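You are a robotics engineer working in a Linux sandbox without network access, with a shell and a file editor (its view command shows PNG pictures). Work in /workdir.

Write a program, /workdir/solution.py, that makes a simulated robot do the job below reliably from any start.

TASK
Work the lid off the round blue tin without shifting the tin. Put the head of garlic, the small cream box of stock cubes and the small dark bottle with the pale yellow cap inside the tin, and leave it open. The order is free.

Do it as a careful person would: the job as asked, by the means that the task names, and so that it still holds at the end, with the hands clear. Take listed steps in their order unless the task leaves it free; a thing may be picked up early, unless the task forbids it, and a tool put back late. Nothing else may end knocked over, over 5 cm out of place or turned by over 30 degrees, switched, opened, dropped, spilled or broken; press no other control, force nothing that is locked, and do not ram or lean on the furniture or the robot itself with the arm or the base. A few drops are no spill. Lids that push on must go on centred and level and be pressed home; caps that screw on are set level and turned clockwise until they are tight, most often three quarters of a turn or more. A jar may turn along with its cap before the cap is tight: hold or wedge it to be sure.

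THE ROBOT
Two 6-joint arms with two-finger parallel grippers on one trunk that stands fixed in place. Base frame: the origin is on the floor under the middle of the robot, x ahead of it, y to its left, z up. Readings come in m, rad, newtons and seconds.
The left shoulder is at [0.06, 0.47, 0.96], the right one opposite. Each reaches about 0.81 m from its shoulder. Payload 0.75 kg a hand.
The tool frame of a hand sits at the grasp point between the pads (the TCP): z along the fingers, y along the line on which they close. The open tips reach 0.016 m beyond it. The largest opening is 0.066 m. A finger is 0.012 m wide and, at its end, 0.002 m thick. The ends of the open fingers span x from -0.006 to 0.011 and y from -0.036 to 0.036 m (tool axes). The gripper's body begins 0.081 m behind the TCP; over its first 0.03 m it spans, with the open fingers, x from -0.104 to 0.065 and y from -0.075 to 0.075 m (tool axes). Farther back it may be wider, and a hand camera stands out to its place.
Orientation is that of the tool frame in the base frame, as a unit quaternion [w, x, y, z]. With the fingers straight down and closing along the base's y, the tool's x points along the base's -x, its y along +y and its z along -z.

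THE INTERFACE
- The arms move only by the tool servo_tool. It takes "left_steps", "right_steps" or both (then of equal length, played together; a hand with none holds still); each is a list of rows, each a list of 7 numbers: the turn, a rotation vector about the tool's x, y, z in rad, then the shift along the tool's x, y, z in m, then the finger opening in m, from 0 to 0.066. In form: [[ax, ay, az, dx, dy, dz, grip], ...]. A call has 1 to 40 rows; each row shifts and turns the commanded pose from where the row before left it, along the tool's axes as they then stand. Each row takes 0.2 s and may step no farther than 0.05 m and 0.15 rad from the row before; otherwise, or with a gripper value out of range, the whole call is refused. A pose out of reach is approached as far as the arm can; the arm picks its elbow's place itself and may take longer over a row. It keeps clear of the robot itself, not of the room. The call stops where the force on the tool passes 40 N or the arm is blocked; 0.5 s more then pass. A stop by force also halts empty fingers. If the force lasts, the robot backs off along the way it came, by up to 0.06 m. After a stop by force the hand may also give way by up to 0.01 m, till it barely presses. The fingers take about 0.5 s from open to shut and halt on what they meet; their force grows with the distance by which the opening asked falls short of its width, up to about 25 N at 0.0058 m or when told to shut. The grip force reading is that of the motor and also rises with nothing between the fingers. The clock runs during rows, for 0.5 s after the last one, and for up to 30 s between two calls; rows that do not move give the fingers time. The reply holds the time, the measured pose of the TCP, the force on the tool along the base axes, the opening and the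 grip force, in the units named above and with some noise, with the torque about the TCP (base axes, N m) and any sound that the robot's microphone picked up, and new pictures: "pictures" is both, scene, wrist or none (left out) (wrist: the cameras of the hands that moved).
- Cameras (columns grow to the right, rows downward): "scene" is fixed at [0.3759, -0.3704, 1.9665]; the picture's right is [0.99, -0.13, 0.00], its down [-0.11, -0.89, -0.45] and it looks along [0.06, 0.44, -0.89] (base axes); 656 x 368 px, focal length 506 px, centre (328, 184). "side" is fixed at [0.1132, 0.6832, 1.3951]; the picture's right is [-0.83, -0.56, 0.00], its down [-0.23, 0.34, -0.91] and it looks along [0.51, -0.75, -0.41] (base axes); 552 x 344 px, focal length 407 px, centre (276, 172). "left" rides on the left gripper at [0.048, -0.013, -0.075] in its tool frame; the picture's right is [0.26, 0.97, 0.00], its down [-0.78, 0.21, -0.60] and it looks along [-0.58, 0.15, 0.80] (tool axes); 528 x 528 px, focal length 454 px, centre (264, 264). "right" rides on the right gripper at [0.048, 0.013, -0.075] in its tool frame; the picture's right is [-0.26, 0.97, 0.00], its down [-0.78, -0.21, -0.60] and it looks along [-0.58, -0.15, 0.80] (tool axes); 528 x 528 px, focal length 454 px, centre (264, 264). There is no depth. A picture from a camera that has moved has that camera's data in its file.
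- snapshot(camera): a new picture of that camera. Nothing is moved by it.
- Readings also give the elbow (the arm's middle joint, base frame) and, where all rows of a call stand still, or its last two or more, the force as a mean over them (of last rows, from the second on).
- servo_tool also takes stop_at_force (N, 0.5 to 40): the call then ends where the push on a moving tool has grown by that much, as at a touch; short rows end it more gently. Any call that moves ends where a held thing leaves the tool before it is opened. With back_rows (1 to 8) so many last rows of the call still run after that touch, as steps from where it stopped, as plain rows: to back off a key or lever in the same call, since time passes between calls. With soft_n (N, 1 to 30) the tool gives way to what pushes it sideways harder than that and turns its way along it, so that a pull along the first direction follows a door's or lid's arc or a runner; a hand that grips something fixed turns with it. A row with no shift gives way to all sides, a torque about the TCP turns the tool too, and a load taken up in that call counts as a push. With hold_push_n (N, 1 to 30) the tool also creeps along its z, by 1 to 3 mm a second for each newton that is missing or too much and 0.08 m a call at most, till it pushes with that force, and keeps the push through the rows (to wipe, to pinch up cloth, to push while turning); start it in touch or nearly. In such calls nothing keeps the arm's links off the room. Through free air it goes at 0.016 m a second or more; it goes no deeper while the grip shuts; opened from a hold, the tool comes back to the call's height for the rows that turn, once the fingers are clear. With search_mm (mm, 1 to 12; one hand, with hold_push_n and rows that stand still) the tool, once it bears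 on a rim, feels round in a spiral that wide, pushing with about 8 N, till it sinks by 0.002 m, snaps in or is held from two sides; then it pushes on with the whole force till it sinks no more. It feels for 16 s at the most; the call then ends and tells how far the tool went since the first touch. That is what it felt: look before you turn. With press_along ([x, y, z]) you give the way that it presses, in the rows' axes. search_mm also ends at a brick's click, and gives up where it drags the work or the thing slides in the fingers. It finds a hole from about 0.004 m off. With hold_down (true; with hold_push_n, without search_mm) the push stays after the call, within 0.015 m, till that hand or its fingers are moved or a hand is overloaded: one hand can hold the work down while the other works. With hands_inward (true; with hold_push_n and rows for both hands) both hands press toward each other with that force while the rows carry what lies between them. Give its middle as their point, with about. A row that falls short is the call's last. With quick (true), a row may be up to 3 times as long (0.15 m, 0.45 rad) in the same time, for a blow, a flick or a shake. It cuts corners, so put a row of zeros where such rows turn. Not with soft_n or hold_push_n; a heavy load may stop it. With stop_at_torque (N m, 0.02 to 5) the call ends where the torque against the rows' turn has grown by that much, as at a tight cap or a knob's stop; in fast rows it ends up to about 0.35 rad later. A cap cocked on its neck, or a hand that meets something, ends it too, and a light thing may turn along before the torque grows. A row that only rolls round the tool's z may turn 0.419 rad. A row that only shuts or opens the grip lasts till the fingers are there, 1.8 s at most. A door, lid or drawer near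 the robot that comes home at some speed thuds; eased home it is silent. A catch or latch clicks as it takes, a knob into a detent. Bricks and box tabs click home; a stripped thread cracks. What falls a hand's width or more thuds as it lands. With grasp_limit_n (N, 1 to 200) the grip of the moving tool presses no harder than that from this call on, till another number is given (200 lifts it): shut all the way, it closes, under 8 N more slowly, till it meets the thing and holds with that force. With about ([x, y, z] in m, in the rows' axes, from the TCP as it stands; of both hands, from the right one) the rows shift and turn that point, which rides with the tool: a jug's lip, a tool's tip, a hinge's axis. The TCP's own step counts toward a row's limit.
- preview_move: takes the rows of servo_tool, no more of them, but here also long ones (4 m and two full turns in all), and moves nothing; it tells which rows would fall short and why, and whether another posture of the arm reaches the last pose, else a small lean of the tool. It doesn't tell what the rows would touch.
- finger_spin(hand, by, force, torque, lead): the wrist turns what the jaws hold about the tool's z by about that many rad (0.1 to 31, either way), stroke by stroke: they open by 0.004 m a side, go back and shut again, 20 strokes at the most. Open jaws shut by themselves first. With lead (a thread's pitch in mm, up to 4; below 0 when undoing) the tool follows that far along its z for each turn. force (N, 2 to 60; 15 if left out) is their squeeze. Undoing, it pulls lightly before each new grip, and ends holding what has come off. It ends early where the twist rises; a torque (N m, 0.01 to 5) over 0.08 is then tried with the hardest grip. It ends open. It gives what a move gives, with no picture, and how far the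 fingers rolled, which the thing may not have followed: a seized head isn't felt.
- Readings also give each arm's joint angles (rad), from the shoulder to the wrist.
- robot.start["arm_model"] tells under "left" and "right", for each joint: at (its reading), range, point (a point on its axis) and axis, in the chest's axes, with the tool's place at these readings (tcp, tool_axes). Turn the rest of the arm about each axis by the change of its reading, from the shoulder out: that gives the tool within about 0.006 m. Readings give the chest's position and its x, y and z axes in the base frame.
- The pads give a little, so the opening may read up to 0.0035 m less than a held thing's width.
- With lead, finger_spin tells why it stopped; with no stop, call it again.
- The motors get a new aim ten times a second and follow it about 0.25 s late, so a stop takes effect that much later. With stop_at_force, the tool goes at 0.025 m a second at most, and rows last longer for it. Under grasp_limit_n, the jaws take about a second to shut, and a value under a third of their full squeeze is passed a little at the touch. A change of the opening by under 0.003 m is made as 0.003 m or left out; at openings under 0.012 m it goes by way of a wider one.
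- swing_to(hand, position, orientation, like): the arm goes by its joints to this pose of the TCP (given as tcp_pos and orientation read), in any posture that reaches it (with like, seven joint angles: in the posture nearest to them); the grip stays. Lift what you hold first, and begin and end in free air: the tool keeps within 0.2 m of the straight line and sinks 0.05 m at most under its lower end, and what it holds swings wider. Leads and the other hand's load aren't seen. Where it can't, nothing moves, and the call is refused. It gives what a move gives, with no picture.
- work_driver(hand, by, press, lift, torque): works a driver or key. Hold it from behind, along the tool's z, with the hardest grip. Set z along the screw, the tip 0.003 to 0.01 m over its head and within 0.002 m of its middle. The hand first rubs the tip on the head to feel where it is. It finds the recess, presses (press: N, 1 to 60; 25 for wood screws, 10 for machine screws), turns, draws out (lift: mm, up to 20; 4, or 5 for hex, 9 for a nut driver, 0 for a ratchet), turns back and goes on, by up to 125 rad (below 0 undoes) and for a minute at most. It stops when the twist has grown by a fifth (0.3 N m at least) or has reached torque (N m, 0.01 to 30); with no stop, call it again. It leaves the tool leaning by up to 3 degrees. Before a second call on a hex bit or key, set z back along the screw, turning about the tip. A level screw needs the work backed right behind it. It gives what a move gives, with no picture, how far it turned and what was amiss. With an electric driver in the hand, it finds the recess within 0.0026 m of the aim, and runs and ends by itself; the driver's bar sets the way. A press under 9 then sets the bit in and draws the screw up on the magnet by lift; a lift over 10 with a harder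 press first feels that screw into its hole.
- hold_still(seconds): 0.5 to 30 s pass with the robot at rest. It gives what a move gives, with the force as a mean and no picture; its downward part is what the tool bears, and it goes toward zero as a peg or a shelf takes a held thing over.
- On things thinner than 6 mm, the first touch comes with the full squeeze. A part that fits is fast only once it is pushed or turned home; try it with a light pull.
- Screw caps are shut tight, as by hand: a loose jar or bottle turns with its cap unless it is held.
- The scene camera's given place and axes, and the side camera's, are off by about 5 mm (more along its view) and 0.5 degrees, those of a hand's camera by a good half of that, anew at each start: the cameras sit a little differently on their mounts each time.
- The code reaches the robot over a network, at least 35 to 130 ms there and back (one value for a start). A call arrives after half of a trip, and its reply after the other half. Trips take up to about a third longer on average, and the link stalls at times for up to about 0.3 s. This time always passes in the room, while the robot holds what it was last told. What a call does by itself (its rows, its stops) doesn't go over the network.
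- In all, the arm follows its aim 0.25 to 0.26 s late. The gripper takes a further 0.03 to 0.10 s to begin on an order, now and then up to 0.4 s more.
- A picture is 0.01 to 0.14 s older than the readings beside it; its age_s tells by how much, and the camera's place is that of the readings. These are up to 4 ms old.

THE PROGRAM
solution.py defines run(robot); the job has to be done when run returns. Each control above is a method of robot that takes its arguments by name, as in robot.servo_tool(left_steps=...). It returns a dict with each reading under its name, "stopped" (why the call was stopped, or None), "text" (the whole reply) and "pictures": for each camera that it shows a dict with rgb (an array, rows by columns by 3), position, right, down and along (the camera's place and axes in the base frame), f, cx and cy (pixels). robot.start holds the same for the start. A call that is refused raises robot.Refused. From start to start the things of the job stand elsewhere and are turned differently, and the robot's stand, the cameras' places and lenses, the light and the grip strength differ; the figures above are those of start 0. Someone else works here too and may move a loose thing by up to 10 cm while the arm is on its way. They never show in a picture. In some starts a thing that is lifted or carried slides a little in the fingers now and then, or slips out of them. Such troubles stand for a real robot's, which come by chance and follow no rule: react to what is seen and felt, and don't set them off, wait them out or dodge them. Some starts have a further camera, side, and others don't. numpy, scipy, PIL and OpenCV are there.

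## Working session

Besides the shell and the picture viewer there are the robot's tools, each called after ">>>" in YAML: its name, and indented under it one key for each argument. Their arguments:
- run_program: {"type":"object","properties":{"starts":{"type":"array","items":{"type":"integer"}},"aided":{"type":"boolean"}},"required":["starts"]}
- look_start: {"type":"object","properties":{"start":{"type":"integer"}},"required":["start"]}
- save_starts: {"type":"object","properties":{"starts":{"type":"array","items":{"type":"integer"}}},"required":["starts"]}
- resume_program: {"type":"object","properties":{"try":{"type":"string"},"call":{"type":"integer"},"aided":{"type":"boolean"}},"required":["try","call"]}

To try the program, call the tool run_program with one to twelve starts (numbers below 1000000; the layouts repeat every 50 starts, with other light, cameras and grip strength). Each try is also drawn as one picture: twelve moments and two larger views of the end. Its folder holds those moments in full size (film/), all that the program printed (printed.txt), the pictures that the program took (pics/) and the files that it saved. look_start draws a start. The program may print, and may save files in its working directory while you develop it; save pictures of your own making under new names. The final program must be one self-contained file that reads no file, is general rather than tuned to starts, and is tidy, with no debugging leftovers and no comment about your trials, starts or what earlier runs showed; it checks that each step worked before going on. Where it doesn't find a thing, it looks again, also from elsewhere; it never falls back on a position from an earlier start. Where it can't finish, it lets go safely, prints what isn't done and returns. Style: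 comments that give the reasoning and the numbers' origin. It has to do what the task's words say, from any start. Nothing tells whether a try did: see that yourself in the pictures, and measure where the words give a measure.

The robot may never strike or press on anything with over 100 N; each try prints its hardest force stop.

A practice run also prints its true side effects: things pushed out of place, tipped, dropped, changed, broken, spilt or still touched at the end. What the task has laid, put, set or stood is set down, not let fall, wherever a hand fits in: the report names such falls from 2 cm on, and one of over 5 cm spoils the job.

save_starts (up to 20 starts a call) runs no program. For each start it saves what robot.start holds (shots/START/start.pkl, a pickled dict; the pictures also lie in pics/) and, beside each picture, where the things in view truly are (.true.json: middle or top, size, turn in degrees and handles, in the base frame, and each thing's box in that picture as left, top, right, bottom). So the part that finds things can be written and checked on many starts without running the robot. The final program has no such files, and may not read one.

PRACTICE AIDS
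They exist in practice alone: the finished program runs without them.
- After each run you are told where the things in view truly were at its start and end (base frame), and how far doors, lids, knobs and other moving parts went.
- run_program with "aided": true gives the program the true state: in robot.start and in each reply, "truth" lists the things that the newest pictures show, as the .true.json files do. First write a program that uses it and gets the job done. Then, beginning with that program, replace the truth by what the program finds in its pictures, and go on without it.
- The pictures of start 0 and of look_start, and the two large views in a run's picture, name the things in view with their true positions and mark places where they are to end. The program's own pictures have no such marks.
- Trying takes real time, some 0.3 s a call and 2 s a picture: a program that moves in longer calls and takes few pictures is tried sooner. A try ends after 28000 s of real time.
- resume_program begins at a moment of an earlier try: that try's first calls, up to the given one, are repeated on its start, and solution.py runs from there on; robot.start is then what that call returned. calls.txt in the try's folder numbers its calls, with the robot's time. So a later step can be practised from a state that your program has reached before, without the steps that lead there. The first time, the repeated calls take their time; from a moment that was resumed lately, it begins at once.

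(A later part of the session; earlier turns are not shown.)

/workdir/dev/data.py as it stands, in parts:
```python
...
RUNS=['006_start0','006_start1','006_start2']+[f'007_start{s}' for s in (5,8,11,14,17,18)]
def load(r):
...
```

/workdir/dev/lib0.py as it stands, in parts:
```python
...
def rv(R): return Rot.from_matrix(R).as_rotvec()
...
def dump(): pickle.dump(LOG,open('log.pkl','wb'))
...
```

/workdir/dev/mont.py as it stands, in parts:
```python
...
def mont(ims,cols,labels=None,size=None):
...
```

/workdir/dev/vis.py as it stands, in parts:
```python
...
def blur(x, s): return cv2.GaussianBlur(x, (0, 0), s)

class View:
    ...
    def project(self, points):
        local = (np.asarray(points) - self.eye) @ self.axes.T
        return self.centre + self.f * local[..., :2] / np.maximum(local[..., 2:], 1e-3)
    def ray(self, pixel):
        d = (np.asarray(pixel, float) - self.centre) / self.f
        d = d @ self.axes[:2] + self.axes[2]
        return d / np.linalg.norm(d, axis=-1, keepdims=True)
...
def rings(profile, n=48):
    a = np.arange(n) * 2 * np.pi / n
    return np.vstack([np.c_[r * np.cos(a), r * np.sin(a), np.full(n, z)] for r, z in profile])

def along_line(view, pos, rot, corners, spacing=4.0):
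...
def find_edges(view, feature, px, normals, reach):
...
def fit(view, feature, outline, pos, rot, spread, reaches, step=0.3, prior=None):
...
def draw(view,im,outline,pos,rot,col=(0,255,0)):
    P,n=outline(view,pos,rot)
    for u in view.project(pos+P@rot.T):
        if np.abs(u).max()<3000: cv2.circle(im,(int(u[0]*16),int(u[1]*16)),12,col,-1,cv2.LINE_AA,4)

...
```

```bash
cd /workdir; ls; ls dev runs; wc -l dev/*.py; cat dev/lib0.py
```

```text
dev
pics
runs
shots
solution.py
start0
dev:
data.py
lib0.py
m.png
m1.png
m2.png
m3.png
ml.py
mont.py
mp.py
t1.py
t2.py
t3.py
t4.py
t5.py
t6.py
t7.py
t8.py
t9.py
tinfits.pkl
vis.py

runs:
002_start1
003_start1
004_start0
005_start3
006_start0
006_start1
006_start2
007_start11
007_start14
007_start17
007_start18
007_start5
007_start7
007_start8
008_start1
008_start17
008_start8
   16 dev/data.py
   97 dev/lib0.py
   11 dev/ml.py
   21 dev/mont.py
    8 dev/mp.py
    7 dev/t1.py
   20 dev/t2.py
   22 dev/t3.py
   17 dev/t4.py
   40 dev/t5.py
   17 dev/t6.py
   17 dev/t7.py
   12 dev/t8.py
    7 dev/t9.py
  117 dev/vis.py
  429 total
import numpy as np, cv2, time, pickle
from scipy.spatial.transform import Rotation as Rot
np.set_printoptions(precision=4,suppress=True,linewidth=200)
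def q2R(q): return Rot.from_quat([q[1],q[2],q[3],q[0]]).as_matrix()
def rv(R): return Rot.from_matrix(R).as_rotvec()
def Rv(v): return Rot.from_rotvec(v).as_matrix()
def toolR(head,tilt,roll=0.):
    return Rv([0,0,head])@Rv([0,-tilt,0])@np.diag([-1.,1,-1])@Rv([0,0,roll])
SH={'left':np.array([.06,.47,.96]),'right':np.array([.06,-.47,.96])}
def heading(h,p): return np.arctan2(p[1]-SH[h][1],p[0]-SH[h][0])
class B:
    def __init__(s,robot):
        s.r=robot; s.last=robot.start; s.grip={h:0.066 for h in SH}
        s.cmd={h:s.pose(h) for h in SH}
    def pose(s,h): return np.array(s.last[h+'_tcp_pos']),q2R(s.last[h+'_orientation'])
    def rows(s,h,p,R,g,step=.03,astep=.1,frm=None):
        p0,R0=frm or s.cmd[h]
        w=rv(R0.T@R); n=int(max(1,np.ceil(np.linalg.norm(p-p0)/step),np.ceil(np.linalg.norm(w)/astep)))
        out=[];Rk=R0
        for k in range(n):
            out.append([*map(float,w/n),*map(float,Rk.T@(p-p0)/n),float(g)]);Rk=Rk@Rv(w/n)
        return out
    def go(s,h,p,R=None,g=None,step=.03,astep=.1,wait=0,**kw):
        p=np.array(p,float)
        if R is None: R=s.cmd[h][1]
        if g is None: g=s.grip[h]
        s.grip[h]=g
        rows=s.rows(h,p,R,g,step,astep)+[[0,0,0,0,0,0,g]]*wait
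        for i in range(0,len(rows),40):
            s.last=s.r.servo_tool(**{h+'_steps':rows[i:i+40]},**kw)
        s.cmd[h]=(p,R)
        s.show(h)
        return s.last
    def show(s,h):
        p,R=s.pose(h);pc,Rc=s.cmd[h];L=s.last
        print(f"t={L['clock']:.1f} {h} p={p} err={(p-pc)*1000} aerr={np.degrees(rv(R@Rc.T))} F={L[h+'_ft_force']} T={L[h+'_wrist_torque']} w={L[h+'_width']} gf={L[h+'_grasp_force']} q={L[h+'_joint angles']} stop={L['stopped']}")
def truth(d,name):
    t=d['truth']
    if isinstance(t,dict): t=t['things']
    for o in t:
        if o['name']==name: return o
L1,L2,L3,BEND=0.30594,0.3,0.1997,0.1974
SG={'left':np.array([-1,1,1,-1,1,-1.]),'right':np.ones(6)}
def Ry(a): c,s=np.cos(a),np.sin(a); return np.array([[c,0,s],[0,1,0],[-s,0,c]])
def Rz(a): c,s=np.cos(a),np.sin(a); return np.array([[c,-s,0],[s,c,0],[0,0,1]])
def fk(h,q):
    q=np.array(q)*SG[h]
    A=Rz(q[0]); e=SH[h]+A@Ry(q[1]+BEND)@[0,0,L1]
    F=A@Ry(q[1]+q[2]); w=e+F@[0,0,L2]
    R=F@Rz(q[3])@Ry(q[4])@Rz(q[5])
    return w+R[:,2]*L3,R
def ik(h,p,R):
    w=p-R[:,2]*L3-SH[h]; q0=np.arctan2(w[1],w[0]); r=np.hypot(w[0],w[1]); d=np.linalg.norm(w)
    c=(d*d-L1*L1-L2*L2)/(2*L1*L2)
    el=np.arccos(np.clip(c,-1,1))
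    a=np.arctan2(r,w[2])-np.arctan2(L2*np.sin(el),L1+L2*np.cos(el))
    q1=a-BEND; q2=el+BEND
    M=(Rz(q0)@Ry(q1+q2)).T@R
    q4=np.arccos(np.clip(M[2,2],-1,1)); q3=np.arctan2(M[1,2],M[0,2]); q5=np.arctan2(M[2,1],-M[2,0])
    return np.array([q0,q1,q2,q3,q4,q5])*SG[h]
def jq(d,h): q=d[h+'_joint angles']; return np.array(q[:2]+q[3:])
LOG=[]
def snap(b,cam,tag=''):
    r=b.r.snapshot(camera=cam)
    LOG.append(dict(tag=tag,cam=cam,pic=r['pictures'][cam],truth=r.get('truth'),last={k:v for k,v in b.last.items() if k not in('pictures','truth','text','arm_model')},cmd=dict(b.cmd)))
    return r
def dump(): pickle.dump(LOG,open('log.pkl','wb'))
def ok(h,p,R):
    w=p-R[:,2]*L3-SH[h]
    if np.linalg.norm(w)>0.598: return False
    q=ik(h,p,R)
    return q[4]<2.12 and abs(q[5])<2.9 and abs(q[3])<2.9
def lean(h,p,R):
    a=heading(h,p); ax=np.array([np.sin(a),-np.cos(a),0])
    for t in np.arange(0,1.4,0.01):
        Rt=Rv(ax*t)@R
        if ok(h,p,Rt): return Rt
    return R
def path(b,h,pts,g=None,step=0.03):
    if g is None: g=b.grip[h]
    b.grip[h]=g
    p0,R0=b.cmd[h]; rows=[]; cur=(p0,R0)
    for p,R in pts:
        p=np.array(p,float); w=rv(R0.T@R)
        n=int(max(1,np.ceil(np.linalg.norm(p-p0)/step),np.ceil(np.linalg.norm(w)/0.1)))
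        for k in range(1,n+1):
            pk=p0+(p-p0)*k/n; Rk=lean(h,pk,R0@Rv(w*k/n))
            rows+=b.rows(h,pk,Rk,g,0.045,0.14,frm=cur); cur=(pk,Rk)
        p0,R0=cur
    rows+=[[0,0,0,0,0,0,g]]
    for i in range(0,len(rows),40): b.last=b.r.servo_tool(**{h+'_steps':rows[i:i+40]})
    b.cmd[h]=cur
    if b.last['stopped']: b.show(h)
def mintilt(h,p,head,lo=5):
    for t in range(lo,80,2):
        if ok(h,p,toolR(head,np.radians(t))): return np.radians(t)
    return np.radians(75)
```

```bash
cd /workdir; cat dev/vis.py; cat dev/data.py; cat dev/mont.py dev/mp.py dev/ml.py
```

```text
import numpy as np, cv2
from scipy.spatial.transform import Rotation

def turn(v): return Rotation.from_rotvec(v).as_matrix()
def ramp(x, lo, hi): return np.clip((x - lo) / (hi - lo), 0.0, 1.0)
def blur(x, s): return cv2.GaussianBlur(x, (0, 0), s)

class View:
    def __init__(self, picture):
        self.rgb = picture["rgb"]
        self.eye = np.array(picture["position"], float)
        self.axes = np.array([picture["right"], picture["down"], picture["along"]], float)
        self.f = picture["f"]
        self.centre = np.array([picture["cx"], picture["cy"]]) - 0.5
        logs = np.log(blur(self.rgb.astype(np.float32), 0.8) + 6)
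        self.light = logs.mean(axis=2)
        self.red = logs[..., 0] - logs[..., 1]
        self.yellow = logs[..., 1] - logs[..., 2]
        self.free = np.ones(self.light.shape, np.float32)
    def project(self, points):
        local = (np.asarray(points) - self.eye) @ self.axes.T
        return self.centre + self.f * local[..., :2] / np.maximum(local[..., 2:], 1e-3)
    def ray(self, pixel):
        d = (np.asarray(pixel, float) - self.centre) / self.f
        d = d @ self.axes[:2] + self.axes[2]
        return d / np.linalg.norm(d, axis=-1, keepdims=True)
    def on_level(self, pixel, z):
        d = self.ray(pixel)
        return self.eye + d * (z - self.eye[2]) / np.minimum(d[..., 2:], -1e-3)
    def sample(self, image, pixels):
        px = np.asarray(pixels, np.float32)
        flat = px.reshape(-1, px.shape[-2], 2)
        return cv2.remap(image, flat, None, cv2.INTER_LINEAR).reshape(px.shape[:-1])

def rings(profile, n=48):
    a = np.arange(n) * 2 * np.pi / n
    return np.vstack([np.c_[r * np.cos(a), r * np.sin(a), np.full(n, z)] for r, z in profile])

def along_line(view, pos, rot, corners, spacing=4.0):
    px = view.project(pos + corners @ rot.T)
    length = np.r_[0, np.cumsum(np.linalg.norm(np.diff(px, axis=0), axis=1))]
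    at = np.linspace(0, length[-1], int(np.clip(length[-1] / spacing, 24, 240)), endpoint=False) + 0.3
    k = np.clip(np.searchsorted(length, at) - 1, 0, len(px) - 2)
    part = ((at - length[k]) / (length[k + 1] - length[k] + 1e-9))[:, None]
    d = px[k + 1] - px[k]
    d /= np.linalg.norm(d, axis=1, keepdims=True) + 1e-9
    return corners[k] + part * (corners[k + 1] - corners[k]), np.c_[d[:, 1], -d[:, 0]]

def silhouette(body):
    def outline(view, pos, rot):
        px = view.project(pos + body @ rot.T).astype(np.float32)
        hull = cv2.convexHull(px, returnPoints=False).ravel()
        return along_line(view, pos, rot, body[np.r_[hull, hull[0]]])
    return outline

def find_edges(view, feature, px, normals, reach):
    side = int(np.clip(reach / 3, 2, 5))
    steps = np.arange(-reach - side, reach + side + 1)
    grid = px[:, None] + steps[None, :, None] * normals[:, None]
    kernel = np.r_[np.arange(1, side + 1), 0, -np.arange(side, 0, -1)].astype(np.float32)
    kernel /= kernel[:side].sum()
    drop = cv2.filter2D(view.sample(feature, grid), -1, kernel[None])[:, side:-side]
    free = cv2.erode(view.sample(view.free, grid), np.ones((1, 2 * side + 1)))[:, side:-side] > 0.99
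    drop = drop * free
    best = np.argmax(drop * (1 - 0.3 * (steps[side:-side] / reach) ** 2), axis=1)
    i, k = np.arange(len(px)), np.clip(best, 1, 2 * reach - 1)
    a, b, c = drop[i, k - 1], drop[i, k], drop[i, k + 1]
    fine = np.clip(0.5 * (a - c) / np.minimum(a - 2 * b + c, -1e-6), -1, 1)
    return k + fine - reach, drop[i, best], free[:, reach]

def fit(view, feature, outline, pos, rot, spread, reaches, step=0.3, prior=None):
    spread = np.asarray(spread, float)
    pos0, x = np.array(pos if prior is None else prior, float), np.zeros(6)
    x[:3] = (pos - pos0) / np.maximum(spread[:3], 1e-9)
    pose = lambda x: (pos0 + x[:3] * spread[:3], turn(x[3:] * spread[3:]) @ rot)
    for reach in reaches:
        points, normals = outline(view, *pose(x))
        def across(x):
            p, r = pose(x)
            return (view.project(p + points @ r.T) * normals).sum(axis=1)
        p, r = pose(x)
        offset, strength, seen = find_edges(view, feature, view.project(p + points @ r.T), normals, reach)
        goal, trust = across(x) + offset, ramp(strength, 0.3 * step, step)
        for scale in np.geomspace(reach, max(1.0, reach / 6), 5):
            now = across(x)
            jac = np.stack([(across(x + 1e-3 * e) - now) / 1e-3 for e in np.eye(6)], axis=1)
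            miss = goal - now
            w = trust / (1 + (miss / scale) ** 2) ** 2 / (2.0 + scale) ** 2
            x = x + np.linalg.solve(jac.T @ (jac * w[:, None]) + np.eye(6), jac.T @ (w * miss) - x)
    hit = trust * (np.abs(goal - across(x)) < 2.5) * seen
    return (*pose(x), hit.sum() / max(seen.sum(), 1), seen.mean())

def draw(view,im,outline,pos,rot,col=(0,255,0)):
    P,n=outline(view,pos,rot)
    for u in view.project(pos+P@rot.T):
        if np.abs(u).max()<3000: cv2.circle(im,(int(u[0]*16),int(u[1]*16)),12,col,-1,cv2.LINE_AA,4)

FINGER = np.array([[0.0168, 0.0572, -0.030], [0.0088, 0.0333, 0.016], [-0.0014, 0.0333, 0.016], [-0.0175, 0.0377, -0.030]])
def finger_outline(view, pos, rot):
    a, n = along_line(view, pos, rot, FINGER[::-1], 3)
    b, m = along_line(view, pos, rot, FINGER * [1, -1, 1], 3)
    return np.vstack([a, b]), np.vstack([n, m])
def mask_fingers(view, pos, rot, width):
    body = np.vstack([FINGER, [[0.026, 0.06, -0.05], [0.026, 0.039, -0.05], [-0.03, 0.039, -0.058], [-0.03, 0.06, -0.058]]])
    body[:, 1] += (width - 0.066) / 2
    for s in (1, -1):
        px = view.project(pos + (body * [1, s, 1]) @ rot.T)
        hull = cv2.convexHull(np.clip(px, -4000, 4000).astype(np.int32))
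        cv2.fillConvexPoly(view.free, hull, 0)
        cv2.polylines(view.free, [hull], True, 0, 5)
def blue_patch(view):
    blue = ramp(-view.yellow, 0.0, 0.4)
    n, label, stats, _ = cv2.connectedComponentsWithStats(cv2.morphologyEx(((blue > 0.7) & (view.free > 0)).astype(np.uint8), cv2.MORPH_OPEN, np.ones((3, 3))))
    k = 1 + np.argmax(stats[1:, 4])
    filled = np.zeros(blue.shape, np.uint8)
    cv2.fillConvexPoly(filled, cv2.convexHull(cv2.findNonZero((label == k).astype(np.uint8))), 1)
    return np.maximum(blue * cv2.dilate(filled, np.ones((9, 9))), cv2.erode(filled, np.ones((5, 5)))).astype(np.float32)
exec(open('/workdir/dev/lib0.py').read())
from vis import *
from mont import mont
RUNS=['006_start0','006_start1','006_start2']+[f'007_start{s}' for s in (5,8,11,14,17,18)]
def load(r):
    L=pickle.load(open(f'runs/{r}/log.pkl','rb')); off={}
    for e in L:
        h=e['cam']; v=e['v']=View(e['pic'])
        e['T']={o['name']:o for o in e['truth']}
        if h in SH:
            p=e['p']=np.array(e['last'][h+'_tcp_pos']); R=e['R']=q2R(e['last'][h+'_orientation']); e['q']=jq(e['last'],h)
            if h not in off:
                p2,R2,q,_=fit(v,1-ramp(v.light,3.9,4.8),finger_outline,p,R,[.004]*3+[0]*3,(40,30,16,8,4)); off[h]=R.T@(p2-p)
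            v.eye=v.eye-R@off[h]
            mask_fingers(v,p,R,e['last'][h+'_width'])
    return L
import sys,cv2,numpy as np,pickle
import os
if os.path.exists("/workdir/dev/m.png"): os.remove("/workdir/dev/m.png")
def mont(ims,cols,labels=None,size=None):
    if size: ims=[cv2.resize(i,size,interpolation=cv2.INTER_AREA) for i in ims]
    h=max(i.shape[0] for i in ims); w=max(i.shape[1] for i in ims)
    rows=(len(ims)+cols-1)//cols
    M=np.zeros((rows*h,cols*w,3),np.uint8)
    for k,i in enumerate(ims):
        y,x=k//cols*h,k%cols*w
        M[y:y+i.shape[0],x:x+i.shape[1]]=i
        if labels: cv2.putText(M,str(labels[k]),(x+4,y+18),0,0.6,(0,255,255),2)
    return M
if __name__=='__main__':
    cam=sys.argv[1]; a,b=int(sys.argv[2]),int(sys.argv[3]); cols=int(sys.argv[4])
    ims=[];L=[]
    for s in range(a,b):
        d=pickle.load(open(f'shots/{s}/start.pkl','rb'))
        if cam in d['pictures']:
            ims.append(d['pictures'][cam]['rgb'][:,:,::-1].copy());L.append(s)
    cv2.imwrite('dev/m.png',mont(ims,cols,L))
import sys,cv2,glob,os
sys.path.insert(0,'/workdir/dev')
from mont import mont
cols=int(sys.argv[1]); sc=float(sys.argv[2])
fs=sys.argv[3:]
ims=[cv2.imread(f) for f in fs]
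ims=[cv2.resize(i,None,fx=sc,fy=sc,interpolation=cv2.INTER_AREA if sc<1 else cv2.INTER_CUBIC) for i in ims]
cv2.imwrite('/workdir/dev/m.png',mont(ims,cols,[os.path.basename(f)[:-4] for f in fs]))
import sys,pickle,cv2
from mont import mont
# usage: ml.py cols scale filter run...
cols=int(sys.argv[1]); sc=float(sys.argv[2]); flt=sys.argv[3].split(',')
ims=[];lab=[]
for r in sys.argv[4:]:
    for i,e in enumerate(pickle.load(open(f'runs/{r}/log.pkl','rb'))):
        if any(f in e['tag']+' '+e['cam'] for f in flt):
            ims.append(cv2.resize(e['pic']['rgb'][:,:,::-1],None,fx=sc,fy=sc,interpolation=cv2.INTER_AREA)); lab.append(f"{r.split('start')[1]}:{i} {e['tag']} {e['cam'][0]}")
cv2.imwrite('dev/m.png',mont(ims,cols,lab))
print(len(ims))
```

```bash
cd /workdir; cat solution.py | tail -50; cat dev/t6.py dev/t7.py dev/t8.py dev/t9.py; cat shots/0/pics/*scene*.true.json | head -c 3500; ls shots/0 shots/0/pics
```

```text
def dump(): pickle.dump(LOG,open('log.pkl','wb'))
def ok(h,p,R):
    w=p-R[:,2]*L3-SH[h]
    if np.linalg.norm(w)>0.598: return False
    q=ik(h,p,R)
    return q[4]<2.12 and abs(q[5])<2.9 and abs(q[3])<2.9
def lean(h,p,R):
    a=heading(h,p); ax=np.array([np.sin(a),-np.cos(a),0])
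    for t in np.arange(0,1.4,0.01):
        Rt=Rv(ax*t)@R
        if ok(h,p,Rt): return Rt
    return R
def path(b,h,pts,g=None,step=0.03):
    if g is None: g=b.grip[h]
    b.grip[h]=g
    p0,R0=b.cmd[h]; rows=[]; cur=(p0,R0)
    for p,R in pts:
        p=np.array(p,float); w=rv(R0.T@R)
        n=int(max(1,np.ceil(np.linalg.norm(p-p0)/step),np.ceil(np.linalg.norm(w)/0.1)))
        for k in range(1,n+1):
            pk=p0+(p-p0)*k/n; Rk=lean(h,pk,R0@Rv(w*k/n))
            rows+=b.rows(h,pk,Rk,g,0.045,0.14,frm=cur); cur=(pk,Rk)
        p0,R0=cur
    rows+=[[0,0,0,0,0,0,g]]
    for i in range(0,len(rows),40): b.last=b.r.servo_tool(**{h+'_steps':rows[i:i+40]})
    b.cmd[h]=cur
    if b.last['stopped']: b.show(h)
def mintilt(h,p,head,lo=5):
    for t in range(lo,80,2):
        if ok(h,p,toolR(head,np.radians(t))): return np.radians(t)
    return np.radians(75)
def run(robot):
    b=B(robot); b.show=lambda h:None
    park={'left':np.array([0.27,0.52,1.17]),'right':np.array([0.27,-0.52,1.17])}
    for h in SH: path(b,h,[(park[h],toolR(heading(h,park[h]),0))])
    D=[]
    for h in SH:
        s=1 if h=='left' else -1
        for dist,z,t in ((0.36,1.08,15),(0.5,1.08,20),(0.6,1.08,40),(0.70,1.10,60)):
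            a=-s*1.0
            p=SH[h]+[dist*np.cos(a),dist*np.sin(a),0]; p[2]=z
            R=toolR(a,np.radians(t)); path(b,h,[(p,R)])
            q0=ik(h,*b.cmd[h])
            for sg in (1,-1,1,-1):
                for k in (0.0,0.5,1.0):
                    q=q0+sg*k*np.array([.03,.03,.04,.04,.04,.04])*SG[h]*[1,1,-1,1,1,1]
                    b.go(h,*fk(h,q),step=0.01)
                D.append((h,dist,sg,q,jq(b.last,h)))
        path(b,h,[(park[h],toolR(heading(h,park[h]),0))])
    pickle.dump(D,open('lag.pkl','wb'))
from data import *
TIN=silhouette(rings([(0.098,-0.085),(0.101,-0.014),(0.101,0.001)],96))
out=[];lab=[];ALL={}
for r in RUNS:
    L=load(r)
    for i,e in enumerate(L):
        if e['tag'] not in('tin far','knob look'): continue
        v=e['v']; c=np.r_[e['T']['biscuit tin']['centre'][:2],0.995]
        F=blue_patch(v)
        p,R,q,seen=fit(v,F,TIN,c,np.eye(3),[.03]*3+[.06,.06,0],(70,50,30,16,8,4,4))
        ALL.setdefault((r,e['cam']),[]).append((e['q'],e['p'],e['R'],c,p,R[:,2],q,seen))
        if 0:
            print(r,e['cam'],i,'off',np.round((p-c)*1000,1),'tilt',np.round(np.degrees(rv(R))[:2],1),f'{q:.2f} {seen:.2f}',e['q'])
        if r==RUNS[2]:
            im=v.rgb[:,:,::-1].copy(); im[v.free<1]//=2; draw(v,im,TIN,p,R); out.append(im); lab.append(i)
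pickle.dump(ALL,open('dev/tinfits.pkl','wb'))
cv2.imwrite('dev/m.png',mont(out,5,lab,(380,380)))
from data import *
from scipy.optimize import least_squares
ALL=pickle.load(open('dev/tinfits.pkl','rb'))
def grav(h,q):
    q=q*SG[h]; a=q[1]+BEND; b=q[1]+q[2]; p,R=fk(h,q*SG[h]); hd=np.array([np.cos(q[0]),np.sin(q[0]),0]); t=R[:,2]@hd
    t5=0.8*0.1*t; t3=t5+0.3*np.sin(b)*(0.8+0.6*.5); t2=t3+0.3*np.sin(a)*(1.4+0.4)
    return np.array([0,t2,t3,0,t5,0])*9.81
for (r,h),F in ALL.items():
    F=[f for f in F if f[6]>0.7 and f[7]>0.38]
    def res(x):
        o=[]
        for q,p,R,c,pc,n,_,_ in F:
            p0,R0=fk(h,q); pt,Rt=fk(h,q+x[:6]*SG[h]); D=Rt@R0.T
            o+=list((pt+D@(pc-p)+(p-p0)-c)/0.002)+list((D@n)[:2]/0.008)
        return np.r_[o,x[:6]/0.04]
    s=least_squares(res,np.zeros(6)); rr=s.fun[:-6].reshape(-1,5)
    print(r,h,len(F),'dq deg',np.round(np.degrees(s.x),1),'rms mm',np.round(np.sqrt((rr[:,:3]**2).mean(0))*2,1),'deg',np.round(np.sqrt((rr[:,3:]**2).mean(0))*.46,2))
from data import *
TIN=silhouette(rings([(0.098,-0.085),(0.101,-0.014),(0.101,0.001)],96))
out=[]
for r,i in (('007_start11',17),('007_start11',16),('006_start1',4)):
    L=load(r); e=L[i]
    v=e['v']; c=np.r_[e['T']['biscuit tin']['centre'][:2],0.995]
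    F=blue_patch(v)
    p,R,q,seen=fit(v,F,TIN,c,np.eye(3),[.03]*3+[.06,.06,0],(70,50,30,16,8,4,4))
    print(q,seen)
    im=v.rgb[:,:,::-1].copy(); draw(v,im,TIN,p,R)
    out.append(np.vstack([im[:330],cv2.cvtColor((F*255).astype(np.uint8),cv2.COLOR_GRAY2BGR)[:330]]))
cv2.imwrite('dev/m.png',cv2.resize(np.hstack(out),None,fx=1.25,fy=1.25))
exec(open('dev/lib0.py').read())
for s in (1,8,17):
    D=pickle.load(open(f'runs/008_start{s}/lag.pkl','rb'))
    for i in range(0,len(D),4):
        h=D[i][0]; l=np.array([(d[4]-d[3])*SG[h]*1000 for d in D[i:i+4]])
        up=l[[0,2]].mean(0);dn=l[[1,3]].mean(0)
        print(s,h[0],D[i][1],'mid',np.round((up+dn)/2).astype(int),'half',np.round((dn-up)/2*[1,1,-1,1,1,1]).astype(int),'rep',np.round(np.abs(l[0]-l[2])).astype(int))
{"time_s": 0.0, "things": [{"name": "biscuit tin", "centre": [0.49, 0.03, 0.952], "size": [0.196, 0.196, 0.085], "yaw": -90.0, "tilt": 0, "foot_top_z": [0.91, 0.995], "box": [311, 235, 397, 275]}, {"name": "bottle of vanilla essence", "centre": [0.748, 0.17, 0.965], "size": [0.038, 0.038, 0.11], "yaw": 18.0, "tilt": 0, "foot_top_z": [0.91, 1.02], "box": [446, 136, 469, 171]}, {"name": "head of garlic", "centre": [0.371, -0.126, 0.933], "size": [0.048, 0.046, 0.046], "yaw": 113.0, "tilt": 0, "foot_top_z": [0.91, 0.956], "box": [299, 295, 321, 321]}, {"name": "box of stock cubes", "centre": [0.407, 0.257, 0.935], "size": [0.07, 0.03, 0.05], "yaw": -114.0, "tilt": 0, "foot_top_z": [0.91, 0.96], "box": [295, 125, 316, 163]}, {"name": "lid", "centre": [0.49, 0.03, 0.998], "size": [0.202, 0.202, 0.034], "yaw": -90.0, "tilt": 0, "foot_top_z": [0.981, 1.015], "handles": [[0.49, 0.03, 1.01]], "box": [309, 175, 405, 266]}, {"name": "rice cooker lever", "centre": [0.533, -0.362, 0.974], "moves": "slides", "axis": [0.0, 0.0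, -1.0], "now": -0.0, "shut_open": [0.0, 0.016]}, {"name": "rice cooker lid", "centre": [0.69, -0.34, 1.135], "size": [0.25, 0.25, 0.058], "yaw": -90.0, "tilt": 0, "foot_top_z": [1.106, 1.164], "handles": [[0.69, -0.34, 1.158]], "box": [445, 307, 599, 368]}, {"name": "rice cooker pot", "centre": [0.69, -0.34, 1.033], "size": [0.252, 0.252, 0.161], "yaw": -90.0, "tilt": 0, "foot_top_z": [0.952, 1.113]}, {"name": "rice cooker", "centre": [0.684, -0.341, 1.005], "size": [0.316, 0.28, 0.19], "yaw": -82.0, "tilt": 0, "foot_top_z": [0.91, 1.1], "box": [427, 295, 558, 368]}]}shots/0:
pics
start.pkl

shots/0/pics:
000_left.json
000_left.png
000_left.true.json
000_right.json
000_right.png
000_right.true.json
000_scene.json
000_scene.png
000_scene.true.json
000_side.json
000_side.png
000_side.true.json
```

View /workdir/start0/pics/000_scene.png

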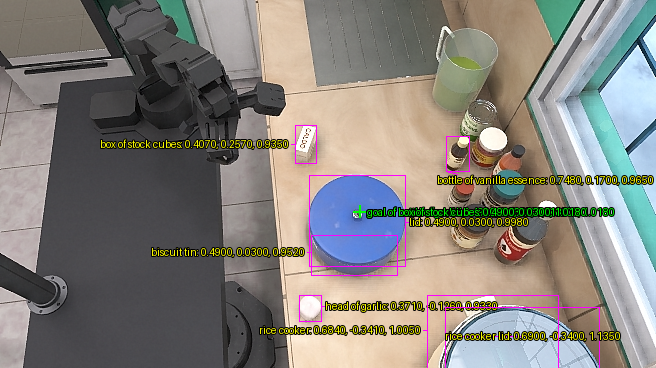

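View /workdir/start0/pics/000_side.png

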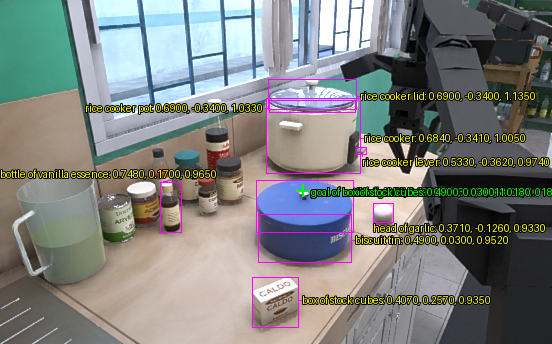

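```bash
cd /workdir; python dev/ml.py 6 0.6 'tin far left,knob look' 006_start0 007_start11 007_start14 007_start18 | tail -1; ls -la dev/m.png
```

```text
20
-rw-r--r-- 1 agent agent 2961873 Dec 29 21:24 dev/m.png
```

View /workdir/dev/m.png

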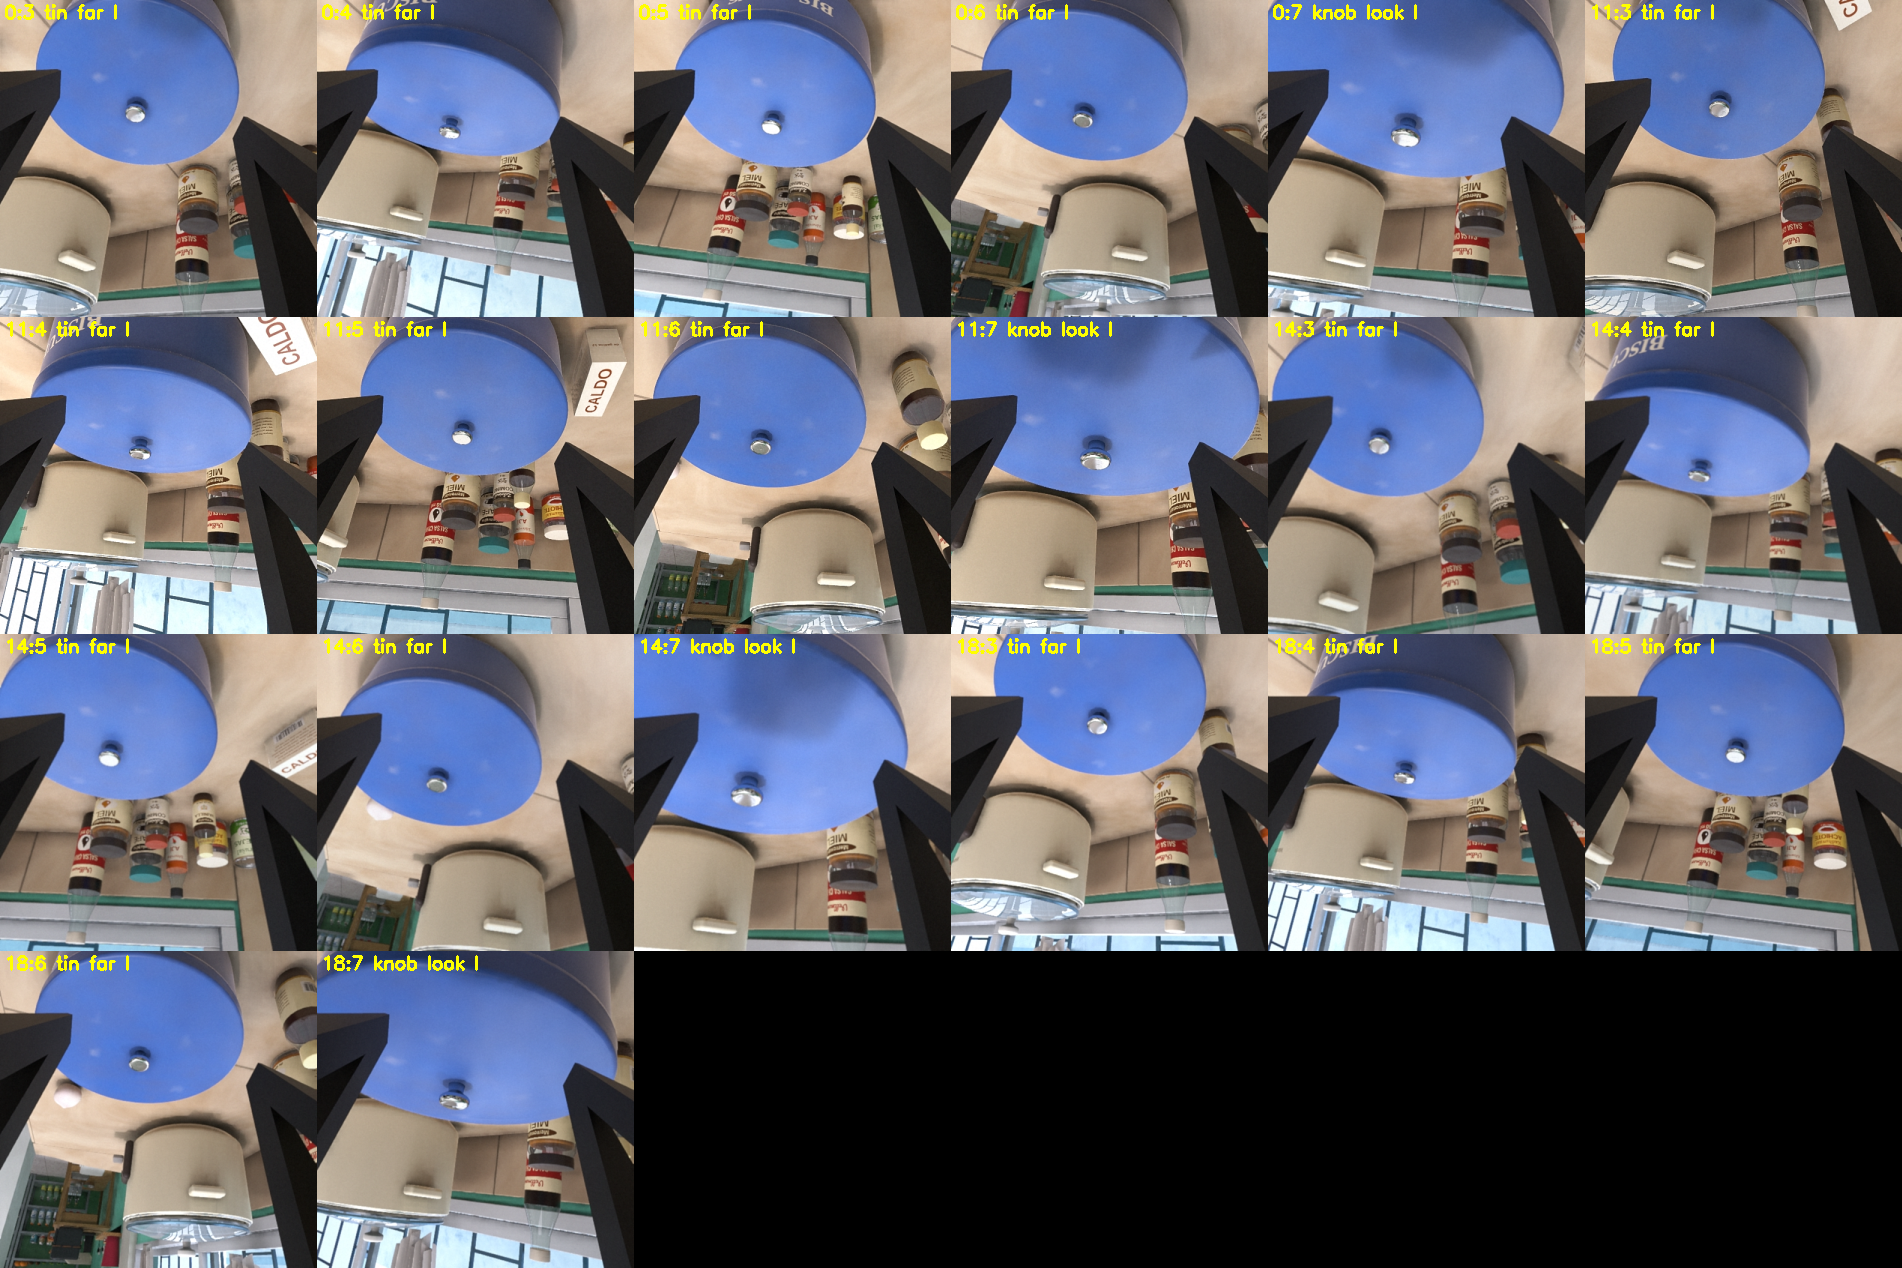

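```bash
cd /workdir; cat > dev/t10.py <<'EOF'
from data import *
from scipy.optimize import least_squares
def circle(r,n=96):
    P=rings([(r,0)],n); P=np.vstack([P,P[:1]])
    def outline(view,pos,rot):
        px=view.project(pos+P@rot.T); 
        area=np.sum(px[:-1,0]*px[1:,1]-px[1:,0]*px[:-1,1])
        return along_line(view,pos,rot,P if area>0 else P[::-1])
    return outline
LID=circle(0.100)
def lidfeat(v):
    c=blur(v.rgb.astype(np.float32),0.8); d=c[...,2]-c[...,0]
    m=(v.yellow<-0.35)&(v.free>0)
    return np.clip(d/np.percentile(d[m],70),0.15,1.0).astype(np.float32)
out=[];lab=[];ALL={}
for r in RUNS:
    L=load(r)
    for i,e in enumerate(L):
        if e['tag'] not in('tin far','knob look'): continue
        v=e['v']; c=np.r_[e['T']['biscuit tin']['centre'][:2],0.996]
        F=lidfeat(v)
        p,R,q,seen=fit(v,F,LID,c,np.eye(3),[.03]*3+[.06,.06,0],(70,50,30,16,8,4,4))
        P,n=LID(v,p,R); px=v.project(p+P@R.T); o,s,sn=find_edges(v,F,px,n,4)
        k=(s>0.12)&sn&(np.abs(o)<2.5); pts=(px+o[:,None]*n)[k]
        ALL.setdefault((r,e['cam']),[]).append((e['q'],e['R'].T@(v.eye-e['p']),v.ray(pts)@e['R'],c,q,seen,e['tag']))
        print(r,e['cam'],i,'off',np.round((p-c)*1000,1),'tilt',np.round(np.degrees(rv(R))[:2],1),f'{q:.2f} {seen:.2f} {k.sum()} {o[k].std():.2f}') if q<0.8 else 0
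        if r==RUNS[5]:
            im=v.rgb[:,:,::-1].copy(); im[v.free<1]//=2; draw(v,im,LID,p,R); out.append(im); lab.append(i)
pickle.dump(ALL,open('dev/tinfits.pkl','wb'))
cv2.imwrite('dev/m.png',mont(out,5,lab,(380,380)))
EOF
python dev/t10.py
```

```text
006_start0 left 4 off [-1.8  2.7 -4.7] tilt [1.  0.4] 0.76 0.82 163 0.35
006_start0 right 17 off [  5.  -10.9  -8.2] tilt [0.4 3. ] 0.71 0.81 160 0.23
006_start1 left 4 off [-3.8 -6.5 16. ] tilt [-4.5  0. ] 0.80 0.81 162 0.29
006_start1 right 17 off [-3.6  0.4 -8.8] tilt [-3.5 -2.6] 0.72 0.87 174 0.35
006_start2 left 7 off [-3.7 -0.7  9.3] tilt [-1.7 -0.5] 0.72 0.56 124 0.58
006_start2 right 17 off [1.4 5.6 4.9] tilt [-1.5 -3.5] 0.75 0.87 172 0.24
007_start5 left 4 off [-7.2  1.6 -1.6] tilt [-0.7  1.4] 0.78 0.83 174 0.33
007_start5 left 7 off [-0.2  5.4 -0.8] tilt [-0.7  1.1] 0.58 0.71 135 0.38
007_start5 right 17 off [-4.   2.   2.3] tilt [1.8 1.2] 0.74 0.85 174 0.33
007_start8 left 4 off [ 2.5 -1.6 11.3] tilt [-3.5 -0. ] 0.80 0.77 153 0.34
007_start8 left 7 off [ 1.  -0.3  9.6] tilt [-3.8  0.2] 0.60 0.72 128 0.28
007_start8 right 17 off [1.5 4.8 1.4] tilt [-2.5 -3.8] 0.72 0.86 172 0.28
007_start11 left 4 off [-0.6 11.  -9. ] tilt [-0.5  3.8] 0.78 0.84 170 0.31
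007_start11 right 17 off [1.5 4.2 9.4] tilt [2.6 0.3] 0.74 0.76 154 0.28
007_start14 left 4 off [-10.   -9.9  14.3] tilt [-2.9 -0.7] 0.76 0.80 161 0.33
007_start14 right 17 off [-2.2  5.4  4.5] tilt [-0.6 -2.4] 0.73 0.83 169 0.22
007_start17 left 4 off [ 0.3  7.3 -8.2] tilt [-1.  3.] 0.76 0.82 160 0.39
007_start17 right 17 off [-3.7  0.6 -1.2] tilt [0.1 0.1] 0.70 0.85 177 0.24
007_start17 right 18 off [-7.3  2.6  6.1] tilt [1.8 0.1] 0.79 0.85 198 0.30
007_start18 left 4 off [ 6.5  3.3 -2.3] tilt [-0.5  0.4] 0.78 0.76 152 0.37
007_start18 left 7 off [ 3.1  1.5 -2.3] tilt [-0.5  0.4] 0.59 0.72 125 0.34
007_start18 right 17 off [-5.   8.7 16. ] tilt [ 4.5 -0.1] 0.76 0.77 160 0.27
```

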